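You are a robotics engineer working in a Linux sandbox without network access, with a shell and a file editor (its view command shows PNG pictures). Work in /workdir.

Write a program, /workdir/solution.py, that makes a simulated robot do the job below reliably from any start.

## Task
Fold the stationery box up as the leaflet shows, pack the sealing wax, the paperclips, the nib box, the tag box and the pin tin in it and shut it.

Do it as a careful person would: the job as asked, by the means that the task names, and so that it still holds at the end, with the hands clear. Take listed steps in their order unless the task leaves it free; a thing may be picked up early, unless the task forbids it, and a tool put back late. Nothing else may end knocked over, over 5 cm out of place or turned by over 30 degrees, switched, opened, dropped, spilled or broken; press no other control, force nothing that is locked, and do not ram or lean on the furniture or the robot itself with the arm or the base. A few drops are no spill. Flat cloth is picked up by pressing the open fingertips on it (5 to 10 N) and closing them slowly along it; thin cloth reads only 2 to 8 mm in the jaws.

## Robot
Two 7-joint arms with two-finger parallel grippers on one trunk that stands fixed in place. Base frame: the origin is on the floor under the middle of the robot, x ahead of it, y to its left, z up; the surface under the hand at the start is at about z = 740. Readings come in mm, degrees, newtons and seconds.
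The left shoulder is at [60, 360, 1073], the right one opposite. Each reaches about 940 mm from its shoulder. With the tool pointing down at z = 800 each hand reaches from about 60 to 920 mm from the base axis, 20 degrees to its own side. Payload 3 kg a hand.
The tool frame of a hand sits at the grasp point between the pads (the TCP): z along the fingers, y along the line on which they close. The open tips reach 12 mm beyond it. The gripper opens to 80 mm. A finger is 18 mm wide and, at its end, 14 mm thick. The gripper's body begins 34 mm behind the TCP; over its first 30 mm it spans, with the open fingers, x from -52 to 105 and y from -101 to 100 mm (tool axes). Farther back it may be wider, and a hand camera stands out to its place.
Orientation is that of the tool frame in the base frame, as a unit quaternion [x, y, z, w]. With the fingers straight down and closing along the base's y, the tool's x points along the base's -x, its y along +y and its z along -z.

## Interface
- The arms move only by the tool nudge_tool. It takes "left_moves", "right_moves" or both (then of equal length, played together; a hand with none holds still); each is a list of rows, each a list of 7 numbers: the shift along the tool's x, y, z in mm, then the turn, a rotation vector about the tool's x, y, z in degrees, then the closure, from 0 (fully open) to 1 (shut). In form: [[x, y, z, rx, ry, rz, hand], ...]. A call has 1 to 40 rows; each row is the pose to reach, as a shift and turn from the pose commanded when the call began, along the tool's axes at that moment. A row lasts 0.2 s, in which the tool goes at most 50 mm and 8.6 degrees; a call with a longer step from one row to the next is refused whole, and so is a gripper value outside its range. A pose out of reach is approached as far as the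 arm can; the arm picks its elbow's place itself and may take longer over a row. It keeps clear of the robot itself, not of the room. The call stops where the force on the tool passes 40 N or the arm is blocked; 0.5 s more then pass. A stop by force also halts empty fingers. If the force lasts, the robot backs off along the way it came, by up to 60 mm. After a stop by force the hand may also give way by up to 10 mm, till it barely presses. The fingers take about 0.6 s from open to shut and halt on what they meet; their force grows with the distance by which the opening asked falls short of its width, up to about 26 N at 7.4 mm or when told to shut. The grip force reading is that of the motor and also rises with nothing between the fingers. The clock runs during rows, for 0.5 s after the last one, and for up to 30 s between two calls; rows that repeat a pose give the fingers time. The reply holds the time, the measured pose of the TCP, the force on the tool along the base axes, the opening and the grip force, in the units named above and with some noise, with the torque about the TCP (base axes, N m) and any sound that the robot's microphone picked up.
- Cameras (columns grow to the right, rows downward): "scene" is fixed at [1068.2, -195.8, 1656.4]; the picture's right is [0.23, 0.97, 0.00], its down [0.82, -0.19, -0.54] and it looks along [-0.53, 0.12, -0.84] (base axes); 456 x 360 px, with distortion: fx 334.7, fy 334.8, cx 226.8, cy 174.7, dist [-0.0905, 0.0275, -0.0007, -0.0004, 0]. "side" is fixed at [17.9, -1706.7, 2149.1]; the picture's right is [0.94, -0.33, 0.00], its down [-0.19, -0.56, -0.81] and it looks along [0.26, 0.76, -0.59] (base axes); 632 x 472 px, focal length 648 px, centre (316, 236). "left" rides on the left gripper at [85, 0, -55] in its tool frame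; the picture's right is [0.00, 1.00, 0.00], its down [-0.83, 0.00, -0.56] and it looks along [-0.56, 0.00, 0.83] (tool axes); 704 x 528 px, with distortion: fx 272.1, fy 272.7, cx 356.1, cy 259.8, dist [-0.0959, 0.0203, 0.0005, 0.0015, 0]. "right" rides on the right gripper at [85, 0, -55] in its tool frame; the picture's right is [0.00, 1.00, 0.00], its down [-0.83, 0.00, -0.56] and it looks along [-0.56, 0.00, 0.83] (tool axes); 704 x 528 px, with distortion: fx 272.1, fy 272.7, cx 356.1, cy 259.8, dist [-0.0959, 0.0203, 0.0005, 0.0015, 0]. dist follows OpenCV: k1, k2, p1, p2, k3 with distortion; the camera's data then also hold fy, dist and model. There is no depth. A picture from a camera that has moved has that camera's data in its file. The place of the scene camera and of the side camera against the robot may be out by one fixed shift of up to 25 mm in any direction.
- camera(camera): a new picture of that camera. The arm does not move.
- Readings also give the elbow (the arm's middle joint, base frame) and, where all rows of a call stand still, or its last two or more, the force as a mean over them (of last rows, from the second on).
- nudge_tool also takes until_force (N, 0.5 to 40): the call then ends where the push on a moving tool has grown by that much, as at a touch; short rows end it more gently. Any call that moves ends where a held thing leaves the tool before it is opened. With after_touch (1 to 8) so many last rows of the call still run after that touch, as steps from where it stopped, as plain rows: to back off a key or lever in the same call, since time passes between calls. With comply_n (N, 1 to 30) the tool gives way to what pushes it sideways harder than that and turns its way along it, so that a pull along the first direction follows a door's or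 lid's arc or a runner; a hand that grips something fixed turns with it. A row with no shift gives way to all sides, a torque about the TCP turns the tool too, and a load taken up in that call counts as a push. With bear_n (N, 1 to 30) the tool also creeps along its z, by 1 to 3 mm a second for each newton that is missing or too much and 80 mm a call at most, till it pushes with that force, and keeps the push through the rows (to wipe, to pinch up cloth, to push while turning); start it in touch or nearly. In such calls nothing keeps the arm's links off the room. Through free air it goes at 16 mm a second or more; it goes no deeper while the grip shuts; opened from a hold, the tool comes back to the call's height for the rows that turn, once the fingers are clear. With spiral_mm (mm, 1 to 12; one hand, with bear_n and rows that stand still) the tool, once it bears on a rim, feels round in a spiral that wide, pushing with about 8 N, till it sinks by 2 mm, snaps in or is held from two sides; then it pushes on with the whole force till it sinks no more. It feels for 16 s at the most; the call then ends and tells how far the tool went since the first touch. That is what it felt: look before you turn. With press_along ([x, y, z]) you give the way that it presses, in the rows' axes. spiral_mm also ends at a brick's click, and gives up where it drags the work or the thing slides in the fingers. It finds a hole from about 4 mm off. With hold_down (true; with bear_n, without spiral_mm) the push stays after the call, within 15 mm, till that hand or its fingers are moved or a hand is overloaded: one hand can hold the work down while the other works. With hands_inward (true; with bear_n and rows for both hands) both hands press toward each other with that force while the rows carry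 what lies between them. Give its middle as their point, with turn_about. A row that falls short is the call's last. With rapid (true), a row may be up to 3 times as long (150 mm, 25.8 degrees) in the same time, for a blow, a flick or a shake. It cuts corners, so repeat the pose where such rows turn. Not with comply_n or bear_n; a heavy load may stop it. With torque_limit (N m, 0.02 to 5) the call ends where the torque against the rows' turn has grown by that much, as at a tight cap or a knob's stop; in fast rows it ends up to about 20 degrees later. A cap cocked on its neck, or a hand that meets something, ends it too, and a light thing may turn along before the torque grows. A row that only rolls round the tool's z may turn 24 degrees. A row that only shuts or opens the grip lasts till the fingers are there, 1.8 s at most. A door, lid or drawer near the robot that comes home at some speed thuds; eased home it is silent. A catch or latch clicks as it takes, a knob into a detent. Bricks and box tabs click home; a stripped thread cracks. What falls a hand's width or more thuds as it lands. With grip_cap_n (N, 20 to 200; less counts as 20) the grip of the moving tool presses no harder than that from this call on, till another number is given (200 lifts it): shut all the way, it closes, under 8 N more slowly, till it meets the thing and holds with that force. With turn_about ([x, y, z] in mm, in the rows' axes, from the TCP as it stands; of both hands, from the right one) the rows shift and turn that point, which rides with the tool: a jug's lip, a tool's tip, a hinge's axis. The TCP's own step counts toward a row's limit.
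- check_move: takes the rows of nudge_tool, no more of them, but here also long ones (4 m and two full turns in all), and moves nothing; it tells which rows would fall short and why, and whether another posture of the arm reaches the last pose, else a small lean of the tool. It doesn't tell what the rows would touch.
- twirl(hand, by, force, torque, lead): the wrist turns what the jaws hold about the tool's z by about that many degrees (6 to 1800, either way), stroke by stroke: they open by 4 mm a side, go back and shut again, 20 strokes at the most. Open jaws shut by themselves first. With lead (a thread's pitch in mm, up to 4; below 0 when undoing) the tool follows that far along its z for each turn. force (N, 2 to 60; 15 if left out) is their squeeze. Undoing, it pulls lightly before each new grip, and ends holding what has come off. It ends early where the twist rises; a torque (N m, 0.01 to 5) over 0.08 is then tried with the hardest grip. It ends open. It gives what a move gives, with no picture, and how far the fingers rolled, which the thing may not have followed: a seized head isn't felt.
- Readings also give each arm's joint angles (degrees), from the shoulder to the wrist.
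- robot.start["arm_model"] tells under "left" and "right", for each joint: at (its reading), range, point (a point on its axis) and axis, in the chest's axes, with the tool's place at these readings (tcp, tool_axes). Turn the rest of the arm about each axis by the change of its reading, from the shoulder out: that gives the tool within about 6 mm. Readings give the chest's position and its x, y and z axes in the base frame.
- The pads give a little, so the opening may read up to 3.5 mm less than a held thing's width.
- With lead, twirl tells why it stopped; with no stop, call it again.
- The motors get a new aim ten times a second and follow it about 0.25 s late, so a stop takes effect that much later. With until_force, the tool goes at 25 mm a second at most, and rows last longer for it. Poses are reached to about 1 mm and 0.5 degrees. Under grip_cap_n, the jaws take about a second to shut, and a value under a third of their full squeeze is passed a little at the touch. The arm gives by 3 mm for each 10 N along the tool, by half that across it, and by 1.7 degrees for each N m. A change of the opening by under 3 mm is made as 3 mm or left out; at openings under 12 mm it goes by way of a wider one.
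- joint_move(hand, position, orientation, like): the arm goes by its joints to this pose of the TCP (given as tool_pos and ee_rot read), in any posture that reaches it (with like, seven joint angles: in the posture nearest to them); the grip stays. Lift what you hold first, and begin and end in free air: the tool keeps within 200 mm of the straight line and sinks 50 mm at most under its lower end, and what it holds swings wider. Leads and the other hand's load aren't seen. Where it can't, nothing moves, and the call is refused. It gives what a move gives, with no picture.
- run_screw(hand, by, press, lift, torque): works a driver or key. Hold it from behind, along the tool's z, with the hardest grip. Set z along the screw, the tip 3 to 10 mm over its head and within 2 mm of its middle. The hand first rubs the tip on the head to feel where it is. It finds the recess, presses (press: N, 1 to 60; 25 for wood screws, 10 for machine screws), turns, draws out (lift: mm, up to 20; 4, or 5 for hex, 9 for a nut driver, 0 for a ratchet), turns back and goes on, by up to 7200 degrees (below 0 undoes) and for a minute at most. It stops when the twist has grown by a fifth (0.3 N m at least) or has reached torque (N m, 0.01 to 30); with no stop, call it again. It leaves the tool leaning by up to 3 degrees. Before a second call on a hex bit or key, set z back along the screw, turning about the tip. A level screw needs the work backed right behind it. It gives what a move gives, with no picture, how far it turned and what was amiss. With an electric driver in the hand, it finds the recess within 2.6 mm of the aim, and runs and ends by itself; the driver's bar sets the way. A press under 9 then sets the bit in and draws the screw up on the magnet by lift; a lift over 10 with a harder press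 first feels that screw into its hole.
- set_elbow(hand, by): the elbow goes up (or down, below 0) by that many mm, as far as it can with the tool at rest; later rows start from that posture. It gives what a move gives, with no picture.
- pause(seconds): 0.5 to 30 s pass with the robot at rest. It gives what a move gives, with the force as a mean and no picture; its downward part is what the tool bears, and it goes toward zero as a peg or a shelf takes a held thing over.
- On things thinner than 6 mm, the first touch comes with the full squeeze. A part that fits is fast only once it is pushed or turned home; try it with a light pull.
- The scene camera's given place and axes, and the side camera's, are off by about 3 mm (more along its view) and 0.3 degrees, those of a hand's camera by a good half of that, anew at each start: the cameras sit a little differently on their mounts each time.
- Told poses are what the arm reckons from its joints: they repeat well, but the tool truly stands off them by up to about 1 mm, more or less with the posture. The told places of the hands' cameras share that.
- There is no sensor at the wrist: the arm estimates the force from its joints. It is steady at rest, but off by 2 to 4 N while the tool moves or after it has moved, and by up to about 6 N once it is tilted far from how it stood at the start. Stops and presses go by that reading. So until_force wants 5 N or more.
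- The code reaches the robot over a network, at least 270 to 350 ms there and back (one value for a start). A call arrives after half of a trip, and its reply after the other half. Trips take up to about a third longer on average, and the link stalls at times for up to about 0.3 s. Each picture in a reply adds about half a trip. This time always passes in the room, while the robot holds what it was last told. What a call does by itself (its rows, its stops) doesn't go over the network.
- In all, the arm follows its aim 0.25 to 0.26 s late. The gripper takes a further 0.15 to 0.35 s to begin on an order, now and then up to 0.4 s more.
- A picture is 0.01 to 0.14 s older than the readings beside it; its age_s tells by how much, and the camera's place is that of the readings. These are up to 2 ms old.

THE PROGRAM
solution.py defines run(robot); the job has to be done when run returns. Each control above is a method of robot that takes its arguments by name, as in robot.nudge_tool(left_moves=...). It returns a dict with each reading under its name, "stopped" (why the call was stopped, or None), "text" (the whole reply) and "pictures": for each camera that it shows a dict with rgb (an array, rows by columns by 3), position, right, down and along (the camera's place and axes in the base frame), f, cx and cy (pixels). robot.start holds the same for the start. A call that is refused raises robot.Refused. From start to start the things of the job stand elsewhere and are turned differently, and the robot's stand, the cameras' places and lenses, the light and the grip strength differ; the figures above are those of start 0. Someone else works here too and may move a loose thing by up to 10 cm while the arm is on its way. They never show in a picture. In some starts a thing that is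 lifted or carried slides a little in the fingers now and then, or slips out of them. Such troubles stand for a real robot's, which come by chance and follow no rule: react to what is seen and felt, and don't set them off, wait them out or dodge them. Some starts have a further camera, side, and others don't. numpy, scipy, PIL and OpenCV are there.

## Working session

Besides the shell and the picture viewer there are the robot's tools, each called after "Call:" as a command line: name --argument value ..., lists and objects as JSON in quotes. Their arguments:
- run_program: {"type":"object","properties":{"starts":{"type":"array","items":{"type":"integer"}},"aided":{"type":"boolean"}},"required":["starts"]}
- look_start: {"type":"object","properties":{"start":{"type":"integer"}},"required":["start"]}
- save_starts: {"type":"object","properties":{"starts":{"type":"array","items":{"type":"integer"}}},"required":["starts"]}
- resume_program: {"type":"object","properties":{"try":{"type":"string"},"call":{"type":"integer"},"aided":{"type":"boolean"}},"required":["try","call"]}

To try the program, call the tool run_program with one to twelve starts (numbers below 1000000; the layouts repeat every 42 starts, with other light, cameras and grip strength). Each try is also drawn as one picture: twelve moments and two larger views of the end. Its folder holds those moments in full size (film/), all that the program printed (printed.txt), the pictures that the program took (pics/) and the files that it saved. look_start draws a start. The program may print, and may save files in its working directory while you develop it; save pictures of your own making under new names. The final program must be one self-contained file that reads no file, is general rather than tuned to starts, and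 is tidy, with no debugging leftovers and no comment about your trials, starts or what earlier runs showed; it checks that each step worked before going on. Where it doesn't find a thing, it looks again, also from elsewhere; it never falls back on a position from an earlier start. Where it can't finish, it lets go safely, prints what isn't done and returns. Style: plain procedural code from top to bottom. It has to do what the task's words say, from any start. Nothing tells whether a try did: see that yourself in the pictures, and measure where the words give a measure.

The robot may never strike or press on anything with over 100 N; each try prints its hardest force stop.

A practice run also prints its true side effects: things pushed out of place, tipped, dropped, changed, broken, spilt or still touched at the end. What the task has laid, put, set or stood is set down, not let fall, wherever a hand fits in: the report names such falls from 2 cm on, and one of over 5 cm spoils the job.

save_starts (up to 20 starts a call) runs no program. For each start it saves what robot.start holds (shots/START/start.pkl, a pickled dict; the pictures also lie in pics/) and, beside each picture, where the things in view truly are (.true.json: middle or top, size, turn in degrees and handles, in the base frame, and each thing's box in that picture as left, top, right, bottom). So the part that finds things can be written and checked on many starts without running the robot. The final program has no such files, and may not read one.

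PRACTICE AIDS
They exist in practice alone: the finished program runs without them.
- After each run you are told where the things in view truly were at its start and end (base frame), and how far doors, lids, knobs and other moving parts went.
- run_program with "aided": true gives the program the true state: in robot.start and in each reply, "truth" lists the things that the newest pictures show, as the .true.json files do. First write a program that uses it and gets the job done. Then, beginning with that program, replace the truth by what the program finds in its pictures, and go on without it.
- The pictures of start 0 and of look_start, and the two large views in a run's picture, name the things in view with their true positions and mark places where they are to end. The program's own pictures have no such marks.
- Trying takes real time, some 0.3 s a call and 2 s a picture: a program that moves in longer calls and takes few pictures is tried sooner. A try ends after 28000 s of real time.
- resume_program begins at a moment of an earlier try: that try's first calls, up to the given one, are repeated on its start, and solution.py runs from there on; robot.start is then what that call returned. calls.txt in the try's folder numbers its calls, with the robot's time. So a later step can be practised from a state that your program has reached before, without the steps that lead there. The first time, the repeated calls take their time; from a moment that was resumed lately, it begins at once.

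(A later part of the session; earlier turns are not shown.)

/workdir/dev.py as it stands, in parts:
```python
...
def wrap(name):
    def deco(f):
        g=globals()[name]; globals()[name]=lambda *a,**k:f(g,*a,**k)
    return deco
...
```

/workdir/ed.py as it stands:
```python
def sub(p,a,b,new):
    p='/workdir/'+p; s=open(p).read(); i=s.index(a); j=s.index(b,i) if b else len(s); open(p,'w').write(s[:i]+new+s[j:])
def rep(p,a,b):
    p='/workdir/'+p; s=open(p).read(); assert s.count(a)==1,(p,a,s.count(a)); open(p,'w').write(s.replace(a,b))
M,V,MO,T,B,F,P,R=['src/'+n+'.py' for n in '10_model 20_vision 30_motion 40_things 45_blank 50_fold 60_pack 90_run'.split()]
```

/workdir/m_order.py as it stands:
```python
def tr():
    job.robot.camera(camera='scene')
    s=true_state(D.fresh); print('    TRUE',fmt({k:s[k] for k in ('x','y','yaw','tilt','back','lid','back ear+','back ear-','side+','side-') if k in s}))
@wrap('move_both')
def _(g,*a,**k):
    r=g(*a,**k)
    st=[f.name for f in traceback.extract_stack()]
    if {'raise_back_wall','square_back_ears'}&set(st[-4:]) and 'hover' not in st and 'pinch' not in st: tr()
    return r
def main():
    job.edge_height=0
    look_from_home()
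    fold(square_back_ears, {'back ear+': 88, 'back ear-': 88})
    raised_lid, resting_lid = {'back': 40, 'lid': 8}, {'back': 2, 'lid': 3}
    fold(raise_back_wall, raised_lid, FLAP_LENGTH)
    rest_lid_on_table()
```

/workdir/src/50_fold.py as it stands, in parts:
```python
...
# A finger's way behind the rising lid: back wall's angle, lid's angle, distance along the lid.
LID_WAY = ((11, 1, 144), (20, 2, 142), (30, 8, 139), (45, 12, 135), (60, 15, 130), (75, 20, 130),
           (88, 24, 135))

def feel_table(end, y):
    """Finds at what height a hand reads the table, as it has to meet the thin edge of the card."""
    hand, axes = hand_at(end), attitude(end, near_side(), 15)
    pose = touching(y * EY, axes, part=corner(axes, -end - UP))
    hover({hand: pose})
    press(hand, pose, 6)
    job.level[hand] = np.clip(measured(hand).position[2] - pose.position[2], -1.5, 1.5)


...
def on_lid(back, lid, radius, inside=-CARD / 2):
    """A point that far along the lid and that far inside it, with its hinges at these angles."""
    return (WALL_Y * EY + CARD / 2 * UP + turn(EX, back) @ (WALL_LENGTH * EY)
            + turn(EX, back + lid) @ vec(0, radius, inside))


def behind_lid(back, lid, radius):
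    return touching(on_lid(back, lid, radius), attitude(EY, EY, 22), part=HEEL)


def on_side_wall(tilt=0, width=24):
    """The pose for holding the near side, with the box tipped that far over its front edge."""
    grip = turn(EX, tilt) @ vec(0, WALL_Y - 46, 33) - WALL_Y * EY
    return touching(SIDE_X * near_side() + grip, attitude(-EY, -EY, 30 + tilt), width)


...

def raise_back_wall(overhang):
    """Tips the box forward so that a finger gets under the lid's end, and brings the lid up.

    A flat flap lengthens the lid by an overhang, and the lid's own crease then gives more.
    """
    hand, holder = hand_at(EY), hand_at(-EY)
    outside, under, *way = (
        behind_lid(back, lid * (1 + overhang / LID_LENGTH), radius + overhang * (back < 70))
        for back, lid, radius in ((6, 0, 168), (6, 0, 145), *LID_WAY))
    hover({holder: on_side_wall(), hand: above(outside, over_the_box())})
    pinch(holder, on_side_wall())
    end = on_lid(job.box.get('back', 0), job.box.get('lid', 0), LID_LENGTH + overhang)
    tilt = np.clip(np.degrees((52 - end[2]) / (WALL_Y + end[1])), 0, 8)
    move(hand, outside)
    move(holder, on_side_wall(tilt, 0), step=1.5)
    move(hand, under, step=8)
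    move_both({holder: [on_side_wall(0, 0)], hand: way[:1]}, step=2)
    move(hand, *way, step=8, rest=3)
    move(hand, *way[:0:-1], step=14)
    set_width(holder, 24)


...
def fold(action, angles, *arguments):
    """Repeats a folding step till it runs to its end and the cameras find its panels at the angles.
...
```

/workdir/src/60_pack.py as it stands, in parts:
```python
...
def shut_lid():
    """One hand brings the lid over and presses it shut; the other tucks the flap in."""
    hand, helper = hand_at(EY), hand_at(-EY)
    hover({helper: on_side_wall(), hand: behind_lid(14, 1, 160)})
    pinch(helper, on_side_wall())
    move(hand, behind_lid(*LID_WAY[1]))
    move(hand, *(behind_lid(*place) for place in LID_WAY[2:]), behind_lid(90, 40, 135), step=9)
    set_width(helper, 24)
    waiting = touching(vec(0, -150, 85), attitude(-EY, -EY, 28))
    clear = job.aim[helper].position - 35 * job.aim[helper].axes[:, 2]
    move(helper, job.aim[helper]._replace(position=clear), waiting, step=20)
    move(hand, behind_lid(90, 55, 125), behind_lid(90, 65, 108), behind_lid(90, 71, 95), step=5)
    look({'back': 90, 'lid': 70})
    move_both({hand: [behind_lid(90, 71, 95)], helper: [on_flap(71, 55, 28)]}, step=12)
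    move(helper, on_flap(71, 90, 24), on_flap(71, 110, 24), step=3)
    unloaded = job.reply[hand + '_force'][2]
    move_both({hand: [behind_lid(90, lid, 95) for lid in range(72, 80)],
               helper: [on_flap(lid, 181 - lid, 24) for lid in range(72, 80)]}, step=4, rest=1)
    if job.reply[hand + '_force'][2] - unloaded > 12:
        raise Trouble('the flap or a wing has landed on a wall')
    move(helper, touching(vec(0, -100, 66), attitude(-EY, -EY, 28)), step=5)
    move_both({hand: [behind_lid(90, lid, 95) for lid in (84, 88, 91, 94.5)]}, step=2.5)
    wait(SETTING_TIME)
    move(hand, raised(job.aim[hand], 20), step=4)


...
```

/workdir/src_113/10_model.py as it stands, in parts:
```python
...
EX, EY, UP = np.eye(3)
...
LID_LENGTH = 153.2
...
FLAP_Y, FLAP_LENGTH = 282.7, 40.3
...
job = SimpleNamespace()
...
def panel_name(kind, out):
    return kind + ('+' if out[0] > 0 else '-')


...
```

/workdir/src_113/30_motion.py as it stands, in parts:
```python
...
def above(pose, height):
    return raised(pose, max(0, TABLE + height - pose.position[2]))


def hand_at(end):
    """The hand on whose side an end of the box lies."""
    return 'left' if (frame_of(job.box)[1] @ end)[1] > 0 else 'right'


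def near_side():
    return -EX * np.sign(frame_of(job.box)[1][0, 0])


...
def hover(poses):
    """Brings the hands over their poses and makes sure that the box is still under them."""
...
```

```bash
cd /workdir
python - <<'EOF'
from ed import *
sub(F,'LID_WAY = ((11','\n\n\ndef feel_table','''LID_WAY = ((11, 1, 139), (20, 2, 137), (30, 8, 135), (45, 12, 134), (60, 15, 134), (75, 20, 135),
           (88, 24, 137))''')
rep(F,'''    outside, under, *way = (
        behind_lid(back, lid * (1 + overhang / LID_LENGTH), radius + overhang * (back < 70))
        for back, lid, radius in ((6, 0, 168), (6, 0, 145), *LID_WAY))
''','''    outside, under, *way = (behind_lid(back, lid, radius + overhang)
                            for back, lid, radius in ((5, 0, 168), (4.5, 0, 142), *LID_WAY))
''')
EOF
cat >> m_order.py <<'EOF'
    for out in (-near_side(), near_side()):
        fold(fold_wing, {panel_name('wing', out): 91, **resting_lid}, out)
    fold(fold_flap, {'flap': 78, **resting_lid})
    fold(raise_back_wall, raised_lid, 0)
EOF
python - <<'EOF'
s=open('/workdir/m_order.py').read()
s=s.replace("def main():","""@wrap('move')
def _(g,hand,*path,**k):
    if len(path)==7 and k.get('step')==8:
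        for p in path[:-1]: g(hand,p,step=8)
        return g(hand,path[-1],**k)
    return g(hand,*path,**k)
def main():""").replace("st[-4:]","st[-6:]").replace("{'raise_back_wall','square_back_ears'}","{'raise_back_wall'}")
open('/workdir/m_order.py','w').write(s)
EOF
./build.py main=m_order.py from=108_start296:265
```

```text
(no output)
```

Call:
resume_program --try "108_start296" --call 265 --aided true

```text
start 296: the program ran to its end; ended at 1030 s after 212 calls; force stops 0; side effects: none; picture: runs/115_start296/film.png
truly, at the start (base frame, mm): stationery box middle [592.0, 225.0, 741.0], turned 150.0 degrees; sealing wax middle [477.0, -208.0, 749.0], turned -53.0 degrees; stationery box inside top [592.0, 223.0, 743.0], turned 150.0 degrees; paperclips middle [641.0, -162.0, 750.0], turned 13.0 degrees; nib box middle [470.0, 564.0, 749.0], turned 7.0 degrees; tag box middle [613.0, 489.0, 749.0], turned -143.0 degrees; pin tin middle [534.0, -334.0, 750.0], turned -13.0 degrees; stationery box right front ear middle [542.0, 378.0, 741.0], turned to -0.0 degrees (shut 90.0, open 0.0); stationery box left lid wing middle [583.0, -12.0, 741.0], turned to 0.0 degrees (shut 90.0, open 0.0); stationery box right side middle [488.0, 285.0, 741.0], turned to 0.0 degrees (shut 90.0, open 0.0); stationery box wall top middle [659.0, 340.0, 741.0], turned to -0.0 degrees (shut 90.0, open 0.0); stationery box front wall middle [645.0, 317.0, 741.0], turned to -0.0 degrees (shut 90.0, open 0.0); stationery box inner wall middle [672.0, 363.0, 741.0], turned to 0.0 degrees (shut 90.0, open 0.0); stationery box lid flap middle [441.0, -37.0, 741.0], turned to 0.0 degrees (shut 90.0, open 0.0); stationery box lid middle [489.0,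 46.0, 741.0], turned to 0.0 degrees (shut 90.0, open 0.0); stationery box left back ear middle [644.0, 74.0, 741.0], turned to 0.0 degrees (shut 90.0, open 0.0)
truly, at the end (base frame, mm): stationery box middle [567.0, 69.0, 741.0], turned 178.0 degrees; sealing wax middle [440.0, -380.0, 749.0], turned -53.0 degrees; stationery box inside top [567.0, 68.0, 743.0], turned 178.0 degrees; paperclips middle [730.0, -255.0, 750.0], turned 14.0 degrees; nib box middle [470.0, 564.0, 749.0], turned 7.0 degrees; tag box middle [613.0, 489.0, 749.0], turned -143.0 degrees; pin tin middle [534.0, -334.0, 750.0], turned -13.0 degrees; stationery box lid flap middle [559.0, -133.0, 907.0], turned to 79.2 degrees (shut 90.0, open 0.0); stationery box lid middle [560.0, -97.0, 833.0], turned to 7.6 degrees (shut 90.0, open 0.0); stationery box right lid wing middle [470.0, -81.0, 847.0], turned to 93.6 degrees (shut 90.0, open 0.0); stationery box wall top middle [570.0, 148.0, 790.0], turned to 79.9 degrees (shut 90.0, open 0.0); stationery box left lid wing middle [652.0, -88.0, 847.0], turned to 93.3 degrees (shut 90.0, open 0.0); stationery box front wall middle [570.0, 151.0, 766.0], turned to 89.5 degrees (shut 90.0, open 0.0); stationery box inner wall middle [570.0, 144.0, 767.0], turned to 99.1 degrees (shut 90.0, open 0.0); stationery box right front ear middle [503.0, 150.0, 766.0], turned to 89.6 degrees (shut 90.0, open 0.0); stationery box left front ear middle [638.0, 145.0, 766.0], turned to 89.6 degrees (shut 90.0, open 0.0)
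truly, parts that move: stationery box right front ear turns from 90 (shut) to 0 (open) degrees: -0 at the start, -0 to 89.6 on the way, 89.6 at the end; stationery box left lid wing turns from 90 (shut) to 0 (open) degrees: 0 at the start, 0 to 158.6 on the way, 93.3 at the end; stationery box right side turns from 90 (shut) to 0 (open) degrees: 0 at the start, 0 to 90 on the way, 89.9 at the end; stationery box wall top turns from 90 (shut) to 0 (open) degrees: -0 at the start, -0 to 79.9 on the way, 79.9 at the end; stationery box front wall turns from 90 (shut) to 0 (open) degrees: -0 at the start, -0 to 89.5 on the way, 89.5 at the end; stationery box inner wall turns from 90 (shut) to 0 (open) degrees: 0 at the start, 0 to 99.1 on the way, 99.1 at the end; stationery box lid flap turns from 90 (shut) to 0 (open) degrees: 0 at the start, 0 to 135.4 on the way, 79.2 at the end; stationery box lid turns from 90 (shut) to 0 (open) degrees: 0 at the start, -0.5 to 20.8 on the way, 7.6 at the end
```

```bash
cd /workdir; awk '/MARK/{n++} n>=2' runs/115_start296/log.txt | sed 's/<lambda>>_//' | cut -c1-150
```

```text
MARK 289 648s fold [-1 16  2] [20 -5 -1]
  290 654s  |l [95.9 -46.0 89.3] F[0 0 1] w24 |r [1.1 344.8 88.5] F[2 0 2] | 
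LOOK 292 562.2 70.6 178.2 ERR 0.5 -0.7 -0.2 0.3s
  293 657s  |l [96.7 -46.1 67.9] F[0 0 1] w24 | 
  294 659s  |l [96.5 -46.5 32.7] F[1 0 0] w24 | 
  295 661s  |l [96.4 -46.4 32.7] F[0 0 0] w3 | 
  296 663s  |r [-0.8 345.0 19.5] F[2 0 1] | 
    TRUE 562.7 71.3 178.4 lid=0 be+=90 side+=90
  298 665s  |l [96.3 -50.8 37.1] F[-1 -1  0] w3 | tilt=7
    TRUE 562.6 71.8 178.2 tilt=7 lid=-0 be+=90 side+=90
  300 667s  |r [-1.0 319.6 14.7] F[2 1 1] | 
    TRUE 562.6 71.8 178.2 tilt=7 lid=-0 be+=90 side+=90
  302 672s  |l [95.9 -46.3 33.1] F[ 1 -3 -1] w3 |r [-0.7 312.3 42.9] F[3 2 1] | lid=9
    TRUE 562.6 70.8 178.2 lid=9 be+=90 side+=90
  304 673s  |r [-0.8 312.4 43.0] F[3 2 1] | 
    TRUE 562.6 70.8 178.2 lid=9 be+=90 side+=90
  306 676s  |r [-0.7 299.3 79.5] F[3 1 0] | lid=13 flap=2
    TRUE 563.1 70.4 178.5 lid=13 be+=90 side+=90
  308 678s  |r [-0.2 269.8 128.2] F[2 1 1] | lid=16
    TRUE 562.8 70.7 178.6 lid=16 be+=90 side+=90
  310 682s  |r [-0.6 218.1 177.0] F[2 0 1] | tilt=1
    TRUE 563.2 70.8 178.7 tilt=1 lid=17 be+=90 side+=90
  312 685s  |r [-0.3 158.5 207.2] F[2 1 1] | 
    TRUE 563.2 70.8 178.7 lid=17 be+=90 side+=90
  314 688s  |r [-0.1 87.0 218.1] F[2 1 1] | 
    TRUE 562.8 70.7 178.6 lid=16 be+=90 side+=90
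  316 691s  |r [-0.1 25.2 209.5] F[1 0 1] | lid=21
    TRUE 563.2 70.8 178.7 lid=21 be+=90 side+=90
  318 698s  |r [-0.6 299.5 79.6] F[2 0 1] | lid=7
    TRUE 562.6 70.8 178.2 lid=7 be+=90 side+=90
  320 701s  |l [96.0 -46.0 32.9] F[ 0 -1  0] w24 | 
  321 706s  |l [27.1 -160.1 252.2] F[-1  0  0] w80 |r [12.1 300.5 252.9] F[ 1 -1  0] w80 | 
  322 706s  |l [27.2 -160.0 252.2] F[-1  0  0] w80 |r [12.1 300.4 252.8] F[ 1 -1  0] w80 | 
LOOK 324 562.2 71.5 178.2 back=38 lid=8 ERR -0.4 0.6 0.0 lid=1 1.0s
MARK 324 706s fold [-5 20  2] [20 -5 -1]
  325 715s  |l [-0.8 108.9 90.8] F[ 1 -1  0] w80 | back=39
LOOK 327 562.4 70.6 178.2 ERR -0.2 -0.3 -0.0 0.6s
  328 721s  |l [-0.4 115.6 16.2] F[-1 -1  1] w80 | 562.7 69.6 178.0 tilt=9 back=22 lid=4
  329 723s  |l [-0.5 116.6 7.2] F[ 0 -1  4] w80 | tilt=11 back=12
  330 726s  |l [-0.6 116.3 3.1] F[ 5 -6 23] w80 | back=0 lid=0
  331 728s  |l [-0.7 116.3 3.0] F[ 7 -7 27] w80 | 
  332 740s press_lid_back>wait |l [-0.9 116.5 3.0] F[ 6 -6 27] w80 |r [13.1 300.3 253.3] F[ 1 -1  1] w80 | 
  333 747s  |l [28.3 -157.8 252.6] F[-1  0  0] w80 |r [13.0 301.3 252.9] F[0 0 1] w80 | lid=3
  334 748s  |l [28.3 -157.7 252.6] F[0 0 0] w80 |r [13.1 301.3 253.0] F[1 0 1] w80 | 
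LOOK 336 562.4 71.0 178.3 back=2 lid=3 ERR -0.3 0.7 -0.1 lid=0 0.9s
MARK 336 748s rest_lid_on_table [ 2 13  1] [20 -5  0]
  337 755s  |l [47.5 154.7 88.2] F[-1 -1  0] w80 |r [-147.0 239.8 88.5] F[ 1 -1  1] | back=2
LOOK 339 563.8 71.3 178.2 ERR 1.2 1.0 -0.2 0.6s
  340 758s  |l [49.5 154.8 10.5] F[1 0 1] w80 | 
  341 762s  |l [49.3 155.0 6.0] F[ 8 -5 23] w80 | tilt=4
  342 764s  |r [-146.2 239.7 12.3] F[1 0 1] | 
  343 766s  |r [-146.9 240.9 3.6] F[2 0 4] | 
  344 768s  |r [-138.8 242.3 4.4] F[-10   2   2] | 
  345 769s  |r [-138.8 242.3 4.4] F[-10   2   2] | 
  346 772s  |r [-131.2 243.3 25.4] F[-6  3  0] | 565.0 68.6 177.3 wing-=32
  347 773s  |r [-143.9 241.1 31.1] F[2 0 1] | wing-=11
LOOK 349 565.0 69.1 177.5 wing-=10 ERR 0.0 0.5 0.2 wing-=-1 0.6s
  350 777s  |r [-147.0 240.4 10.8] F[2 0 1] | 
  351 779s  |r [-147.2 240.9 3.7] F[1 0 4] | 
  352 781s  |r [-139.0 240.8 6.6] F[-8  0  1] | wing-=14
  353 787s  |r [-71.4 241.2 17.2] F[1 0 5] | wing-=158
  354 793s fold_up>wait |l [48.6 154.6 6.0] F[ 7 -5 24] w80 |r [-71.4 241.2 16.9] F[1 0 4] | 
  355 795s  |r [-143.1 240.9 33.1] F[2 1 1] | wing-=93
  356 800s  |l [32.1 -159.5 253.1] F[0 0 1] w80 |r [11.9 301.1 252.3] F[1 1 3] w80 | 
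  357 801s  |l [32.0 -159.1 253.0] F[0 0 1] w80 |r [11.9 301.1 252.3] F[1 1 3] w80 | 
LOOK 359 565.1 69.2 177.1 wing-=96 back=3 lid=5 ERR -0.4 0.3 0.2 wing-=2 lid=2 0.8s
MARK 359 801s fold [-1 16  2] [22 -7  0]
  360 810s  |l [-20.4 115.2 86.4] F[ 0 -1  0] w80 |r [146.1 241.2 89.0] F[ 2 -1  1] | back=4
LOOK 362 565.2 69.0 176.9 ERR -0.1 0.2 -0.1 0.5s
  363 814s  |l [-20.3 116.0 7.2] F[ 0 -1  0] w80 | 
  364 817s  |l [-20.0 116.3 3.2] F[ 5 -4 21] w80 | back=0 lid=0
  365 818s  |l [-20.0 116.4 3.1] F[ 6 -6 26] w80 | 
  366 820s  |r [147.8 241.6 13.9] F[2 0 1] | 
  367 822s  |r [146.7 240.1 5.8] F[2 1 1] | 
  368 824s  |r [137.7 241.2 5.7] F[10  2  2] | 
  369 826s  |r [136.0 241.9 5.8] F[11  4  3] | 566.6 67.9 177.6
  370 829s  |r [128.4 242.3 26.0] F[10  4  0] | wing+=29
  371 830s  |r [143.9 240.3 33.9] F[2 0 0] | wing+=9
LOOK 373 566.8 68.4 177.7 wing+=10 ERR -0.5 0.8 -0.1 wing+=1 0.7s
  374 834s  |r [146.9 240.3 13.6] F[1 0 2] | 
  375 835s  |r [147.1 240.9 5.2] F[3 1 2] | 
  376 837s  |r [138.5 241.6 6.4] F[11  1  1] | 
  377 843s  |r [72.0 241.2 18.1] F[5 0 6] | wing+=158
  378 849s fold_up>wait |l [-20.8 116.4 3.2] F[-3 -2 21] w80 |r [71.9 241.2 17.9] F[4 0 6] | 
  379 852s  |r [143.8 241.2 35.0] F[3 0 1] | wing+=94
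  380 859s  |l [32.7 -161.3 252.0] F[ 0 -1  0] w80 |r [15.5 298.5 252.7] F[2 0 2] w80 | lid=3
  381 860s  |l [32.7 -161.5 252.2] F[ 0 -1  0] w80 |r [15.5 298.5 252.7] F[2 0 2] w80 | 
LOOK 383 565.9 69.1 177.5 wing+=91 back=2 lid=3 ERR -0.4 0.4 0.2 wing+=-3 lid=0 1.0s
MARK 383 860s fold [-2 17  2] [20 -4 -1]
  384 866s  |l [0.0 155.0 87.2] F[-1 -1  0] w80 |r [-14.2 337.9 88.3] F[1 0 1] | back=2
LOOK 386 567.6 68.3 177.3 ERR 1.2 -0.3 -0.1 0.6s
  387 870s  |l [-0.3 154.5 8.6] F[0 0 1] w80 | 
  388 873s  |l [-0.6 154.9 4.8] F[ 6 -5 21] w80 | 
  389 875s  |l [-0.7 154.9 4.7] F[ 8 -7 26] w80 | 
  390 877s  |r [-12.6 337.7 12.3] F[ 1 -1  1] | 
  391 880s  |r [-14.0 338.0 3.6] F[ 3 -2  6] | 
  392 882s  |r [-14.1 331.2 3.6] F[ 3 10  7] | 
  393 883s  |r [-14.1 331.2 3.6] F[ 3 10  7] | 
  394 886s  |r [-14.3 324.0 24.1] F[ 1 10  2] | flap=31
  395 887s  |r [-13.7 334.4 31.4] F[2 0 1] | flap=10
LOOK 397 567.9 67.9 177.4 flap=10 ERR 1.5 -0.2 -0.3 flap=-0 0.4s
  398 891s  |r [-13.6 338.1 10.0] F[ 2 -1  2] | 
  399 892s  |r [-14.0 338.2 3.6] F[ 1 -2  2] | 
  400 894s  |r [-14.4 330.4 4.8] F[1 8 2] | 
  401 899s  |r [-13.7 270.3 28.0] F[2 2 4] | flap=134
  402 906s fold_up>wait |l [-0.7 154.8 4.7] F[ 8 -6 25] w80 |r [-13.9 269.7 27.4] F[1 2 3] | flap=135
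  403 908s  |r [-13.6 334.4 33.8] F[ 0 -1  1] | flap=79
  404 914s  |l [35.7 -159.6 254.0] F[-1 -1  0] w80 |r [14.0 298.6 253.7] F[2 0 2] w80 | 
  405 915s  |l [35.7 -159.7 254.0] F[ 0 -1  0] w80 |r [14.0 298.6 253.6] F[2 0 2] w80 | 
LOOK 407 565.9 69.2 177.5 flap=80 back=7 lid=-1 ERR -0.5 0.3 -0.1 flap=1 lid=-4 1.2s
MARK 407 915s fold [-2 17  2] [17 -2  0]
  408 922s  |l [96.4 -46.6 88.9] F[ 1 -1  0] w24 |r [-0.1 305.2 88.5] F[2 0 2] | 
LOOK 410 566.5 68.1 177.4 ERR 0.3 -0.6 -0.0 0.7s
  411 925s  |l [95.7 -46.3 67.8] F[0 0 1] w24 | 
  412 927s  |l [96.1 -45.8 33.0] F[1 0 1] w24 | 
  413 930s  |l [96.2 -45.9 32.9] F[1 0 0] w3 | 
  414 932s  |r [0.4 303.8 15.5] F[2 0 0] | 
    TRUE 566.8 68.7 177.3 lid=3 be+=90 side+=90
  416 934s  |l [96.3 -48.9 36.2] F[ 1  0 -1] w3 | 
    TRUE 566.5 69.0 177.2 tilt=5 lid=3 be+=90 side+=90
  418 936s  |r [0.8 278.4 12.1] F[3 2 0] | 
    TRUE 566.5 69.0 177.2 tilt=5 lid=3 be+=90 side+=90
  420 940s  |l [96.0 -46.1 33.1] F[1 0 0] w3 |r [0.4 272.0 35.3] F[2 0 1] | lid=5 flap=76
    TRUE 567.1 69.3 177.9 lid=5 be+=90 side+=90
  422 941s  |r [0.5 272.2 35.2] F[2 0 1] | 
    TRUE 567.1 69.3 177.9 lid=5 be+=90 side+=90
  424 943s  |r [0.6 261.2 64.3] F[3 0 1] | flap=67
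    TRUE 567.1 69.3 177.9 lid=6 be+=90 side+=90
  426 946s  |r [0.4 237.7 104.3] F[3 0 0] | lid=7 flap=54
    TRUE 567.2 68.7 177.4 lid=7 be+=90 side+=90
  428 948s  |r [0.3 197.1 144.0] F[3 0 0] | lid=10 flap=64
    TRUE 567.2 68.7 177.4 lid=10 be+=90 side+=90
  430 951s  |r [0.4 148.9 168.8] F[2 2 1] | lid=12
    TRUE 567.1 69.3 177.9 lid=12 be+=90 side+=90
  432 954s  |r [0.6 90.4 178.8] F[1 1 2] | lid=14
    TRUE 567.1 69.3 177.9 lid=14 be+=90 side+=90
  434 957s  |r [0.8 40.3 174.0] F[2 0 2] | lid=21
    TRUE 567.1 69.3 177.9 lid=21 be+=90 side+=90
  436 963s  |r [0.2 261.3 65.3] F[2 0 2] | lid=5 flap=84
    TRUE 567.3 69.2 177.6 lid=5 be+=90 side+=90
  438 966s  |l [96.0 -45.9 33.1] F[0 1 0] w24 | 
  439 971s  |l [33.0 -161.2 252.7] F[0 0 0] w80 |r [12.9 298.5 253.9] F[1 1 2] w80 | flap=79
  440 972s  |l [33.1 -161.1 252.7] F[0 0 0] w80 |r [13.0 298.5 253.8] F[1 1 2] w80 | 
LOOK 442 566.6 69.7 177.6 back=27 lid=7 ERR -0.7 0.5 -0.0 lid=1 1.0s
MARK 442 972s fold [-5 20  2] [18 -2  0]
  443 978s  |l [96.3 -46.4 88.9] F[0 0 0] w24 |r [0.9 305.1 167.8] F[3 0 1] | 
LOOK 445 567.2 68.3 177.4 ERR -0.1 -0.9 -0.2 0.7s
  446 982s  |l [96.9 -45.5 68.1] F[ 0  1 -1] w24 | 
  447 984s  |l [96.9 -46.0 33.0] F[0 0 1] w24 | 
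  448 986s  |l [97.0 -46.0 33.1] F[0 0 1] w3 | back=28
  449 988s  |r [-1.1 304.8 15.8] F[2 1 2] | 
    TRUE 567.3 69.2 177.6 lid=5 be+=90 side+=90
  451 990s  |l [97.0 -45.9 33.1] F[0 0 0] w3 | 
    TRUE 567.1 69.3 177.9 lid=5 be+=90 side+=90
  453 992s  |r [-1.5 279.1 11.9] F[3 0 3] | 
    TRUE 567.1 69.3 177.9 lid=5 be+=90 side+=90
  455 996s  |l [97.0 -46.0 33.1] F[1 0 1] w3 |r [-1.1 272.7 34.7] F[2 0 1] | 
    TRUE 567.3 69.2 177.6 lid=5 be+=90 side+=90
  457 997s  |r [-1.0 272.7 34.5] F[2 0 1] | 
    TRUE 567.3 69.2 177.6 lid=5 be+=90 side+=90
  459 1000s  |r [-0.1 262.2 64.5] F[2 0 1] | 
    TRUE 567.1 69.3 177.9 lid=5 be+=90 side+=90
  461 1002s  |r [-0.7 237.8 104.2] F[3 0 1] | 
    TRUE 567.1 69.3 177.9 lid=5 be+=90 side+=90
  463 1005s  |r [-0.2 197.5 143.8] F[2 0 2] | lid=8
    TRUE 567.1 69.3 177.9 lid=8 be+=90 side+=90
  465 1008s  |r [0.3 149.4 168.7] F[2 2 2] | lid=10
    TRUE 567.1 69.3 177.9 lid=10 be+=90 side+=90
  467 1011s  |r [1.2 91.1 178.3] F[2 0 3] | lid=12
    TRUE 567.1 69.3 177.9 lid=12 be+=90 side+=90
  469 1014s  |r [1.8 40.8 173.8] F[2 1 1] | 567.2 69.8 178.1 lid=20
    TRUE 567.2 69.8 178.1 lid=20 be+=90 side+=90
  471 1020s  |r [-1.0 262.3 64.6] F[ 3 -1  1] | lid=8
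    TRUE 567.3 69.2 177.6 lid=8 be+=90 side+=90
  473 1022s  |l [97.0 -45.9 33.1] F[ 0  0 -1] w24 | 
  474 1028s  |l [34.6 -160.7 253.4] F[0 0 0] w80 |r [13.6 300.2 252.9] F[1 0 2] w80 | 
  475 1029s  |l [34.6 -160.6 253.3] F[ 0  0 -1] w80 |r [13.6 300.1 252.9] F[1 0 2] w80 | 
LOOK 477 566.7 70.2 177.8 back=37 lid=15 ERR -0.5 1.0 0.0 lid=7 0.5s
MARK 477 1029s fold [-19  34   4] [22 -6 -1]
```

```bash
cd /workdir
python - <<'EOF'
from ed import *
sub(F,'LID_WAY = ((11','\n\n\ndef feel_table','''LID_WAY = ((6, 0, 168), (6, 0, 145), (11, 1, 144), (20, 2, 142), (30, 8, 139), (45, 12, 135),
           (60, 15, 130), (75, 20, 130), (88, 24, 135))
# The same while the flap is still flat and lengthens the lid.
LONG_LID_WAY = ((5, 0, 208), (4.5, 0, 182), (11, 1, 179), (20, 2, 177), (30, 8, 175), (45, 12, 174),
                (60, 15, 174), (75, 20, 175), (88, 24, 177))''')
sub(F,'def raise_back_wall(overhang):','    hover({holder: on_side_wall(), hand: above(outside','''def raise_back_wall(places):
    """Tips the box forward so that a finger gets under the lid's end, and brings the lid up."""
    hand, holder = hand_at(EY), hand_at(-EY)
    outside, under, *way = (behind_lid(*place) for place in places)
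''')
rep(F,'''    end = on_lid(job.box.get('back', 0), job.box.get('lid', 0), LID_LENGTH + overhang)
    tilt = np.clip(np.degrees((52 - end[2])''','''    end = on_lid(job.box.get('back', 0), job.box.get('lid', 0), places[1][2])
    tilt = np.clip(np.degrees((51 - end[2])''')
rep(F,'raised_lid, FLAP_LENGTH)','raised_lid, LONG_LID_WAY)')
rep(F,'raised_lid, 0)','raised_lid, LID_WAY)')
rep(P,'LID_WAY[1]','LID_WAY[3]')
rep(P,'LID_WAY[2:]','LID_WAY[4:]')
EOF
grep -n "LID_WAY" src/*.py; ./build.py
```

```text
src/50_fold.py:10:LID_WAY = ((6, 0, 168), (6, 0, 145), (11, 1, 144), (20, 2, 142), (30, 8, 139), (45, 12, 135),
src/50_fold.py:13:LONG_LID_WAY = ((5, 0, 208), (4.5, 0, 182), (11, 1, 179), (20, 2, 177), (30, 8, 175), (45, 12, 174),
src/50_fold.py:340:    fold(raise_back_wall, raised_lid, LONG_LID_WAY)
src/50_fold.py:345:    fold(raise_back_wall, raised_lid, LID_WAY)
src/60_pack.py:91:    move(hand, behind_lid(*LID_WAY[3]))
src/60_pack.py:92:    move(hand, *(behind_lid(*place) for place in LID_WAY[4:]), behind_lid(90, 40, 135), step=9)
```

Call:
run_program --starts '[329,336,353,376,379,383,387,391,397,403,409,415]' --aided true

```text
start 329: the program ran to its end; ended at 1307 s after 560 calls; force stops 0; side effects: none; picture: runs/116_start329/film.png
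truly, at the start (base frame, mm): stationery box middle [543.0, 69.0, 741.0], turned 15.0 degrees; sealing wax middle [586.0, -227.0, 749.0], turned -172.0 degrees; stationery box inside top [542.0, 71.0, 743.0], turned 15.0 degrees; paperclips middle [473.0, -306.0, 750.0], turned 79.0 degrees; nib box middle [682.0, 392.0, 749.0], turned 21.0 degrees; tag box middle [442.0, 454.0, 749.0], turned -63.0 degrees; pin tin middle [719.0, -206.0, 750.0], turned 129.0 degrees; stationery box right lid wing middle [594.0, 301.0, 741.0], turned to 0.0 degrees (shut 90.0, open 0.0); stationery box lid flap middle [462.0, 361.0, 741.0], turned to 0.0 degrees (shut 90.0, open 0.0); stationery box lid middle [488.0, 268.0, 741.0], turned to -0.0 degrees (shut 90.0, open 0.0); stationery box right back ear middle [631.0, 203.0, 741.0], turned to 0.0 degrees (shut 90.0, open 0.0); stationery box back wall middle [515.0, 171.0, 741.0], turned to -0.0 degrees (shut 90.0, open 0.0); stationery box inner wall middle [585.0, -85.0, 741.0], turned to -0.0 degrees (shut 90.0, open 0.0); stationery box wall top middle [578.0, -59.0, 741.0], turned to -0.0 degrees (shut 90.0, open 0.0); stationery box left lid wing middle [381.0, 242.0, 741.0], turned to 0.0 degrees (shut 90.0, open 0.0); stationery box front wall middle [571.0, -33.0, 741.0], turned to -0.0 degrees (shut 90.0, open 0.0)
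truly, at the end (base frame, mm): stationery box middle [558.0, -74.0, 741.0], turned 1.0 degrees; sealing wax middle [520.0, -73.0, 752.0], turned -179.0 degrees; stationery box inside top [558.0, -72.0, 743.0], turned 1.0 degrees; paperclips middle [523.0, -29.0, 753.0], turned -179.0 degrees; nib box middle [523.0, -118.0, 752.0], turned 1.0 degrees; tag box middle [605.0, -81.0, 752.0], turned 1.0 degrees; pin tin middle [600.0, -31.0, 753.0], turned -179.0 degrees; stationery box wall top middle [559.0, -152.0, 790.0], turned to 80.4 degrees (shut 90.0, open 0.0); stationery box lid flap middle [559.0, -144.0, 772.0], turned to 87.6 degrees (shut 90.0, open 0.0); stationery box front wall middle [559.0, -155.0, 766.0], turned to 89.5 degrees (shut 90.0, open 0.0); stationery box inner wall middle [559.0, -148.0, 767.0], turned to 98.6 degrees (shut 90.0, open 0.0); stationery box left front ear middle [492.0, -153.0, 766.0], turned to 89.6 degrees (shut 90.0, open 0.0); stationery box right front ear middle [627.0, -151.0, 766.0], turned to 89.6 degrees (shut 90.0, open 0.0); stationery box lid middle [558.0, -66.0, 790.0], turned to 91.9 degrees (shut 90.0, open 0.0); stationery box left lid wing middle [467.0, -71.0, 772.0], turned to 93.2 degrees (shut 90.0, open 0.0); stationery box left side middle [461.0, -75.0, 766.0], turned to 89.9 degrees (shut 90.0, open 0.0)
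truly, parts that move: stationery box right lid wing turns from 90 (shut) to 0 (open) degrees: 0 at the start, 0 to 157.7 on the way, 92.8 at the end; stationery box lid flap turns from 90 (shut) to 0 (open) degrees: 0 at the start, 0 to 135.4 on the way, 87.6 at the end; stationery box lid turns from 90 (shut) to 0 (open) degrees: -0 at the start, -0.4 to 92 on the way, 91.9 at the end; stationery box right back ear turns from 90 (shut) to 0 (open) degrees: 0 at the start, -42.1 to 146.9 on the way, 87.2 at the end; stationery box back wall turns from 90 (shut) to 0 (open) degrees: -0 at the start, -0.9 to 90.5 on the way, 87.3 at the end; stationery box inner wall turns from 90 (shut) to 0 (open) degrees: -0 at the start, -0 to 107.9 on the way, 98.6 at the end; stationery box wall top turns from 90 (shut) to 0 (open) degrees: -0 at the start, -0.1 to 97.6 on the way, 80.4 at the end; stationery box left lid wing turns from 90 (shut) to 0 (open) degrees: 0 at the start, 0 to 158.5 on the way, 93.2 at the end

start 336: the program ran to its end; ended at 1234 s after 531 calls; force stops 0; side effects: none; picture: runs/116_start336/film.png
truly, at the start (base frame, mm): stationery box middle [556.0, -35.0, 741.0], turned -8.0 degrees; sealing wax middle [571.0, -381.0, 749.0], turned -118.0 degrees; stationery box inside top [556.0, -33.0, 743.0], turned -8.0 degrees; paperclips middle [728.0, -227.0, 750.0], turned -100.0 degrees; nib box middle [554.0, 385.0, 749.0], turned 87.0 degrees; tag box middle [782.0, 302.0, 749.0], turned -51.0 degrees; pin tin middle [695.0, -416.0, 750.0], turned -120.0 degrees; stationery box lid middle [586.0, 169.0, 741.0], turned to 0.0 degrees (shut 90.0, open 0.0); stationery box lid flap middle [599.0, 264.0, 741.0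], turned to 0.0 degrees (shut 90.0, open 0.0); stationery box left lid wing middle [477.0, 188.0, 741.0], turned to 0.0 degrees (shut 90.0, open 0.0); stationery box inner wall middle [532.0, -193.0, 741.0], turned to 0.0 degrees (shut 90.0, open 0.0); stationery box right lid wing middle [695.0, 156.0, 741.0], turned to 0.0 degrees (shut 90.0, open 0.0); stationery box back wall middle [571.0, 70.0, 741.0], turned to -0.0 degrees (shut 90.0, open 0.0); stationery box wall top middle [536.0, -166.0, 741.0], turned to -0.0 degrees (shut 90.0, open 0.0); stationery box left back ear middle [452.0, 87.0, 741.0], turned to 0.0 degrees (shut 90.0, open 0.0); stationery box right front ear middle [659.0, -158.0, 741.0], turned to -0.0 degrees (shut 90.0, open 0.0)
truly, at the end (base frame, mm): stationery box middle [557.0, -69.0, 741.0], turned 2.0 degrees; sealing wax middle [519.0, -70.0, 752.0], turned -177.0 degrees; stationery box inside top [557.0, -67.0, 743.0], turned 2.0 degrees; paperclips middle [521.0, -24.0, 753.0], turned 3.0 degrees; tag box middle [605.0, -76.0, 752.0], turned 2.0 degrees; pin tin middle [598.0, -25.0, 753.0], turned -77.0 degrees; stationery box wall top middle [560.0, -147.0, 790.0], turned to 80.0 degrees (shut 90.0, open 0.0); stationery box lid flap middle [560.0, -139.0, 771.0], turned to 87.3 degrees (shut 90.0, open 0.0); stationery box front wall middle [560.0, -150.0, 766.0], turned to 89.5 degrees (shut 90.0, open 0.0); stationery box inner wall middle [560.0, -143.0, 767.0], turned to 99.0 degrees (shut 90.0, open 0.0); stationery box left front ear middle [493.0, -150.0, 766.0], turned to 89.6 degrees (shut 90.0, open 0.0); stationery box right front ear middle [628.0, -144.0, 766.0], turned to 89.6 degrees (shut 90.0, open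 0.0); stationery box lid middle [557.0, -61.0, 790.0], turned to 92.3 degrees (shut 90.0, open 0.0); stationery box left lid wing middle [466.0, -68.0, 771.0], turned to 92.9 degrees (shut 90.0, open 0.0); stationery box left side middle [460.0, -72.0, 766.0], turned to 89.9 degrees (shut 90.0, open 0.0); stationery box right lid wing middle [648.0, -61.0, 771.0], turned to 92.4 degrees (shut 90.0, open 0.0)
truly, parts that move: stationery box lid turns from 90 (shut) to 0 (open) degrees: 0 at the start, -0.4 to 92.3 on the way, 92.3 at the end; stationery box lid flap turns from 90 (shut) to 0 (open) degrees: 0 at the start, 0 to 135.7 on the way, 87.3 at the end; stationery box left lid wing turns from 90 (shut) to 0 (open) degrees: 0 at the start, 0 to 158 on the way, 92.9 at the end; stationery box inner wall turns from 90 (shut) to 0 (open) degrees: 0 at the start, 0 to 109.8 on the way, 99 at the end; stationery box right lid wing turns from 90 (shut) to 0 (open) degrees: 0 at the start, 0 to 157 on the way, 92.4 at the end; stationery box back wall turns from 90 (shut) to 0 (open) degrees: -0 at the start, -0.1 to 90.5 on the way, 87.3 at the end; stationery box wall top turns from 90 (shut) to 0 (open) degrees: -0 at the start, -0.1 to 97.5 on the way, 80 at the end; stationery box left back ear turns from 90 (shut) to 0 (open) degrees: 0 at the start, -28.7 to 150.5 on the way, 89.5 at the end

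start 353: the program ran to its end; ended at 1282 s after 531 calls; force stops 0; side effects: none; picture: runs/116_start353/film.png
truly, at the start (base frame, mm): stationery box middle [621.0, -53.0, 741.0], turned 26.0 degrees; sealing wax middle [476.0, -335.0, 749.0], turned 62.0 degrees; stationery box inside top [621.0, -51.0, 743.0], turned 26.0 degrees; paperclips middle [602.0, -412.0, 750.0], turned -144.0 degrees; nib box middle [565.0, 348.0, 749.0], turned 90.0 degrees; tag box middle [663.0, 312.0, 749.0], turned 4.0 degrees; pin tin middle [729.0, -320.0, 750.0], turned -115.0 degrees; stationery box right lid wing middle [628.0, 184.0, 741.0], turned to 0.0 degrees (shut 90.0, open 0.0); stationery box right back ear middle [683.0, 95.0, 741.0], turned to 0.0 degrees (shut 90.0, open 0.0); stationery box lid middle [530.0, 132.0, 741.0], turned to 0.0 degrees (shut 90.0, open 0.0); stationery box lid flap middle [488.0, 219.0, 741.0], turned to 0.0 degrees (shut 90.0, open 0.0); stationery box back wall middle [575.0, 42.0, 741.0], turned to -0.0 degrees (shut 90.0, open 0.0); stationery box left front ear middle [561.0, -202.0, 741.0], turned to -0.0 degrees (shut 90.0, open 0.0); leaflet middle [911.0, 55.0, 873.0], turned -86.0 degrees; stationery box right side middle [730.0, 0.0, 741.0], turned to 0.0 degrees (shut 90.0, open 0.0); stationery box left side middle [513.0, -106.0, 741.0], turned to 0.0 degrees (shut 90.0, open 0.0)
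truly, at the end (base frame, mm): stationery box middle [593.0, -74.0, 741.0], turned 3.0 degrees; sealing wax middle [555.0, -75.0, 752.0], turned 2.0 degrees; stationery box inside top [593.0, -72.0, 743.0], turned 3.0 degrees; paperclips middle [556.0, -30.0, 753.0], turned -177.0 degrees; nib box middle [559.0, -119.0, 752.0], turned 3.0 degrees; pin tin middle [633.0, -29.0, 753.0], turned -62.0 degrees; stationery box wall top middle [596.0, -152.0, 790.0], turned to 79.8 degrees (shut 90.0, open 0.0); stationery box left front ear middle [529.0, -155.0, 766.0], turned to 89.6 degrees (shut 90.0, open 0.0); stationery box lid flap middle [596.0, -144.0, 775.0], turned to 88.5 degrees (shut 90.0, open 0.0); stationery box front wall middle [596.0, -155.0, 766.0], turned to 89.5 degrees (shut 90.0, open 0.0); stationery box inner wall middle [596.0, -148.0, 767.0], turned to 99.2 degrees (shut 90.0, open 0.0); stationery box lid middle [592.0, -66.0, 792.0], turned to 90.8 degrees (shut 90.0, open 0.0); stationery box right front ear middle [664.0, -149.0, 766.0], turned to 89.6 degrees (shut 90.0, open 0.0); stationery box left lid wing middle [502.0, -74.0, 774.0], turned to 93.6 degrees (shut 90.0, open 0.0); stationery box left side middle [496.0, -78.0, 766.0], turned to 90.0 degrees (shut 90.0, open 0.0); stationery box right lid wing middle [683.0, -66.0, 774.0], turned to 93.5 degrees (shut 90.0, open 0.0)
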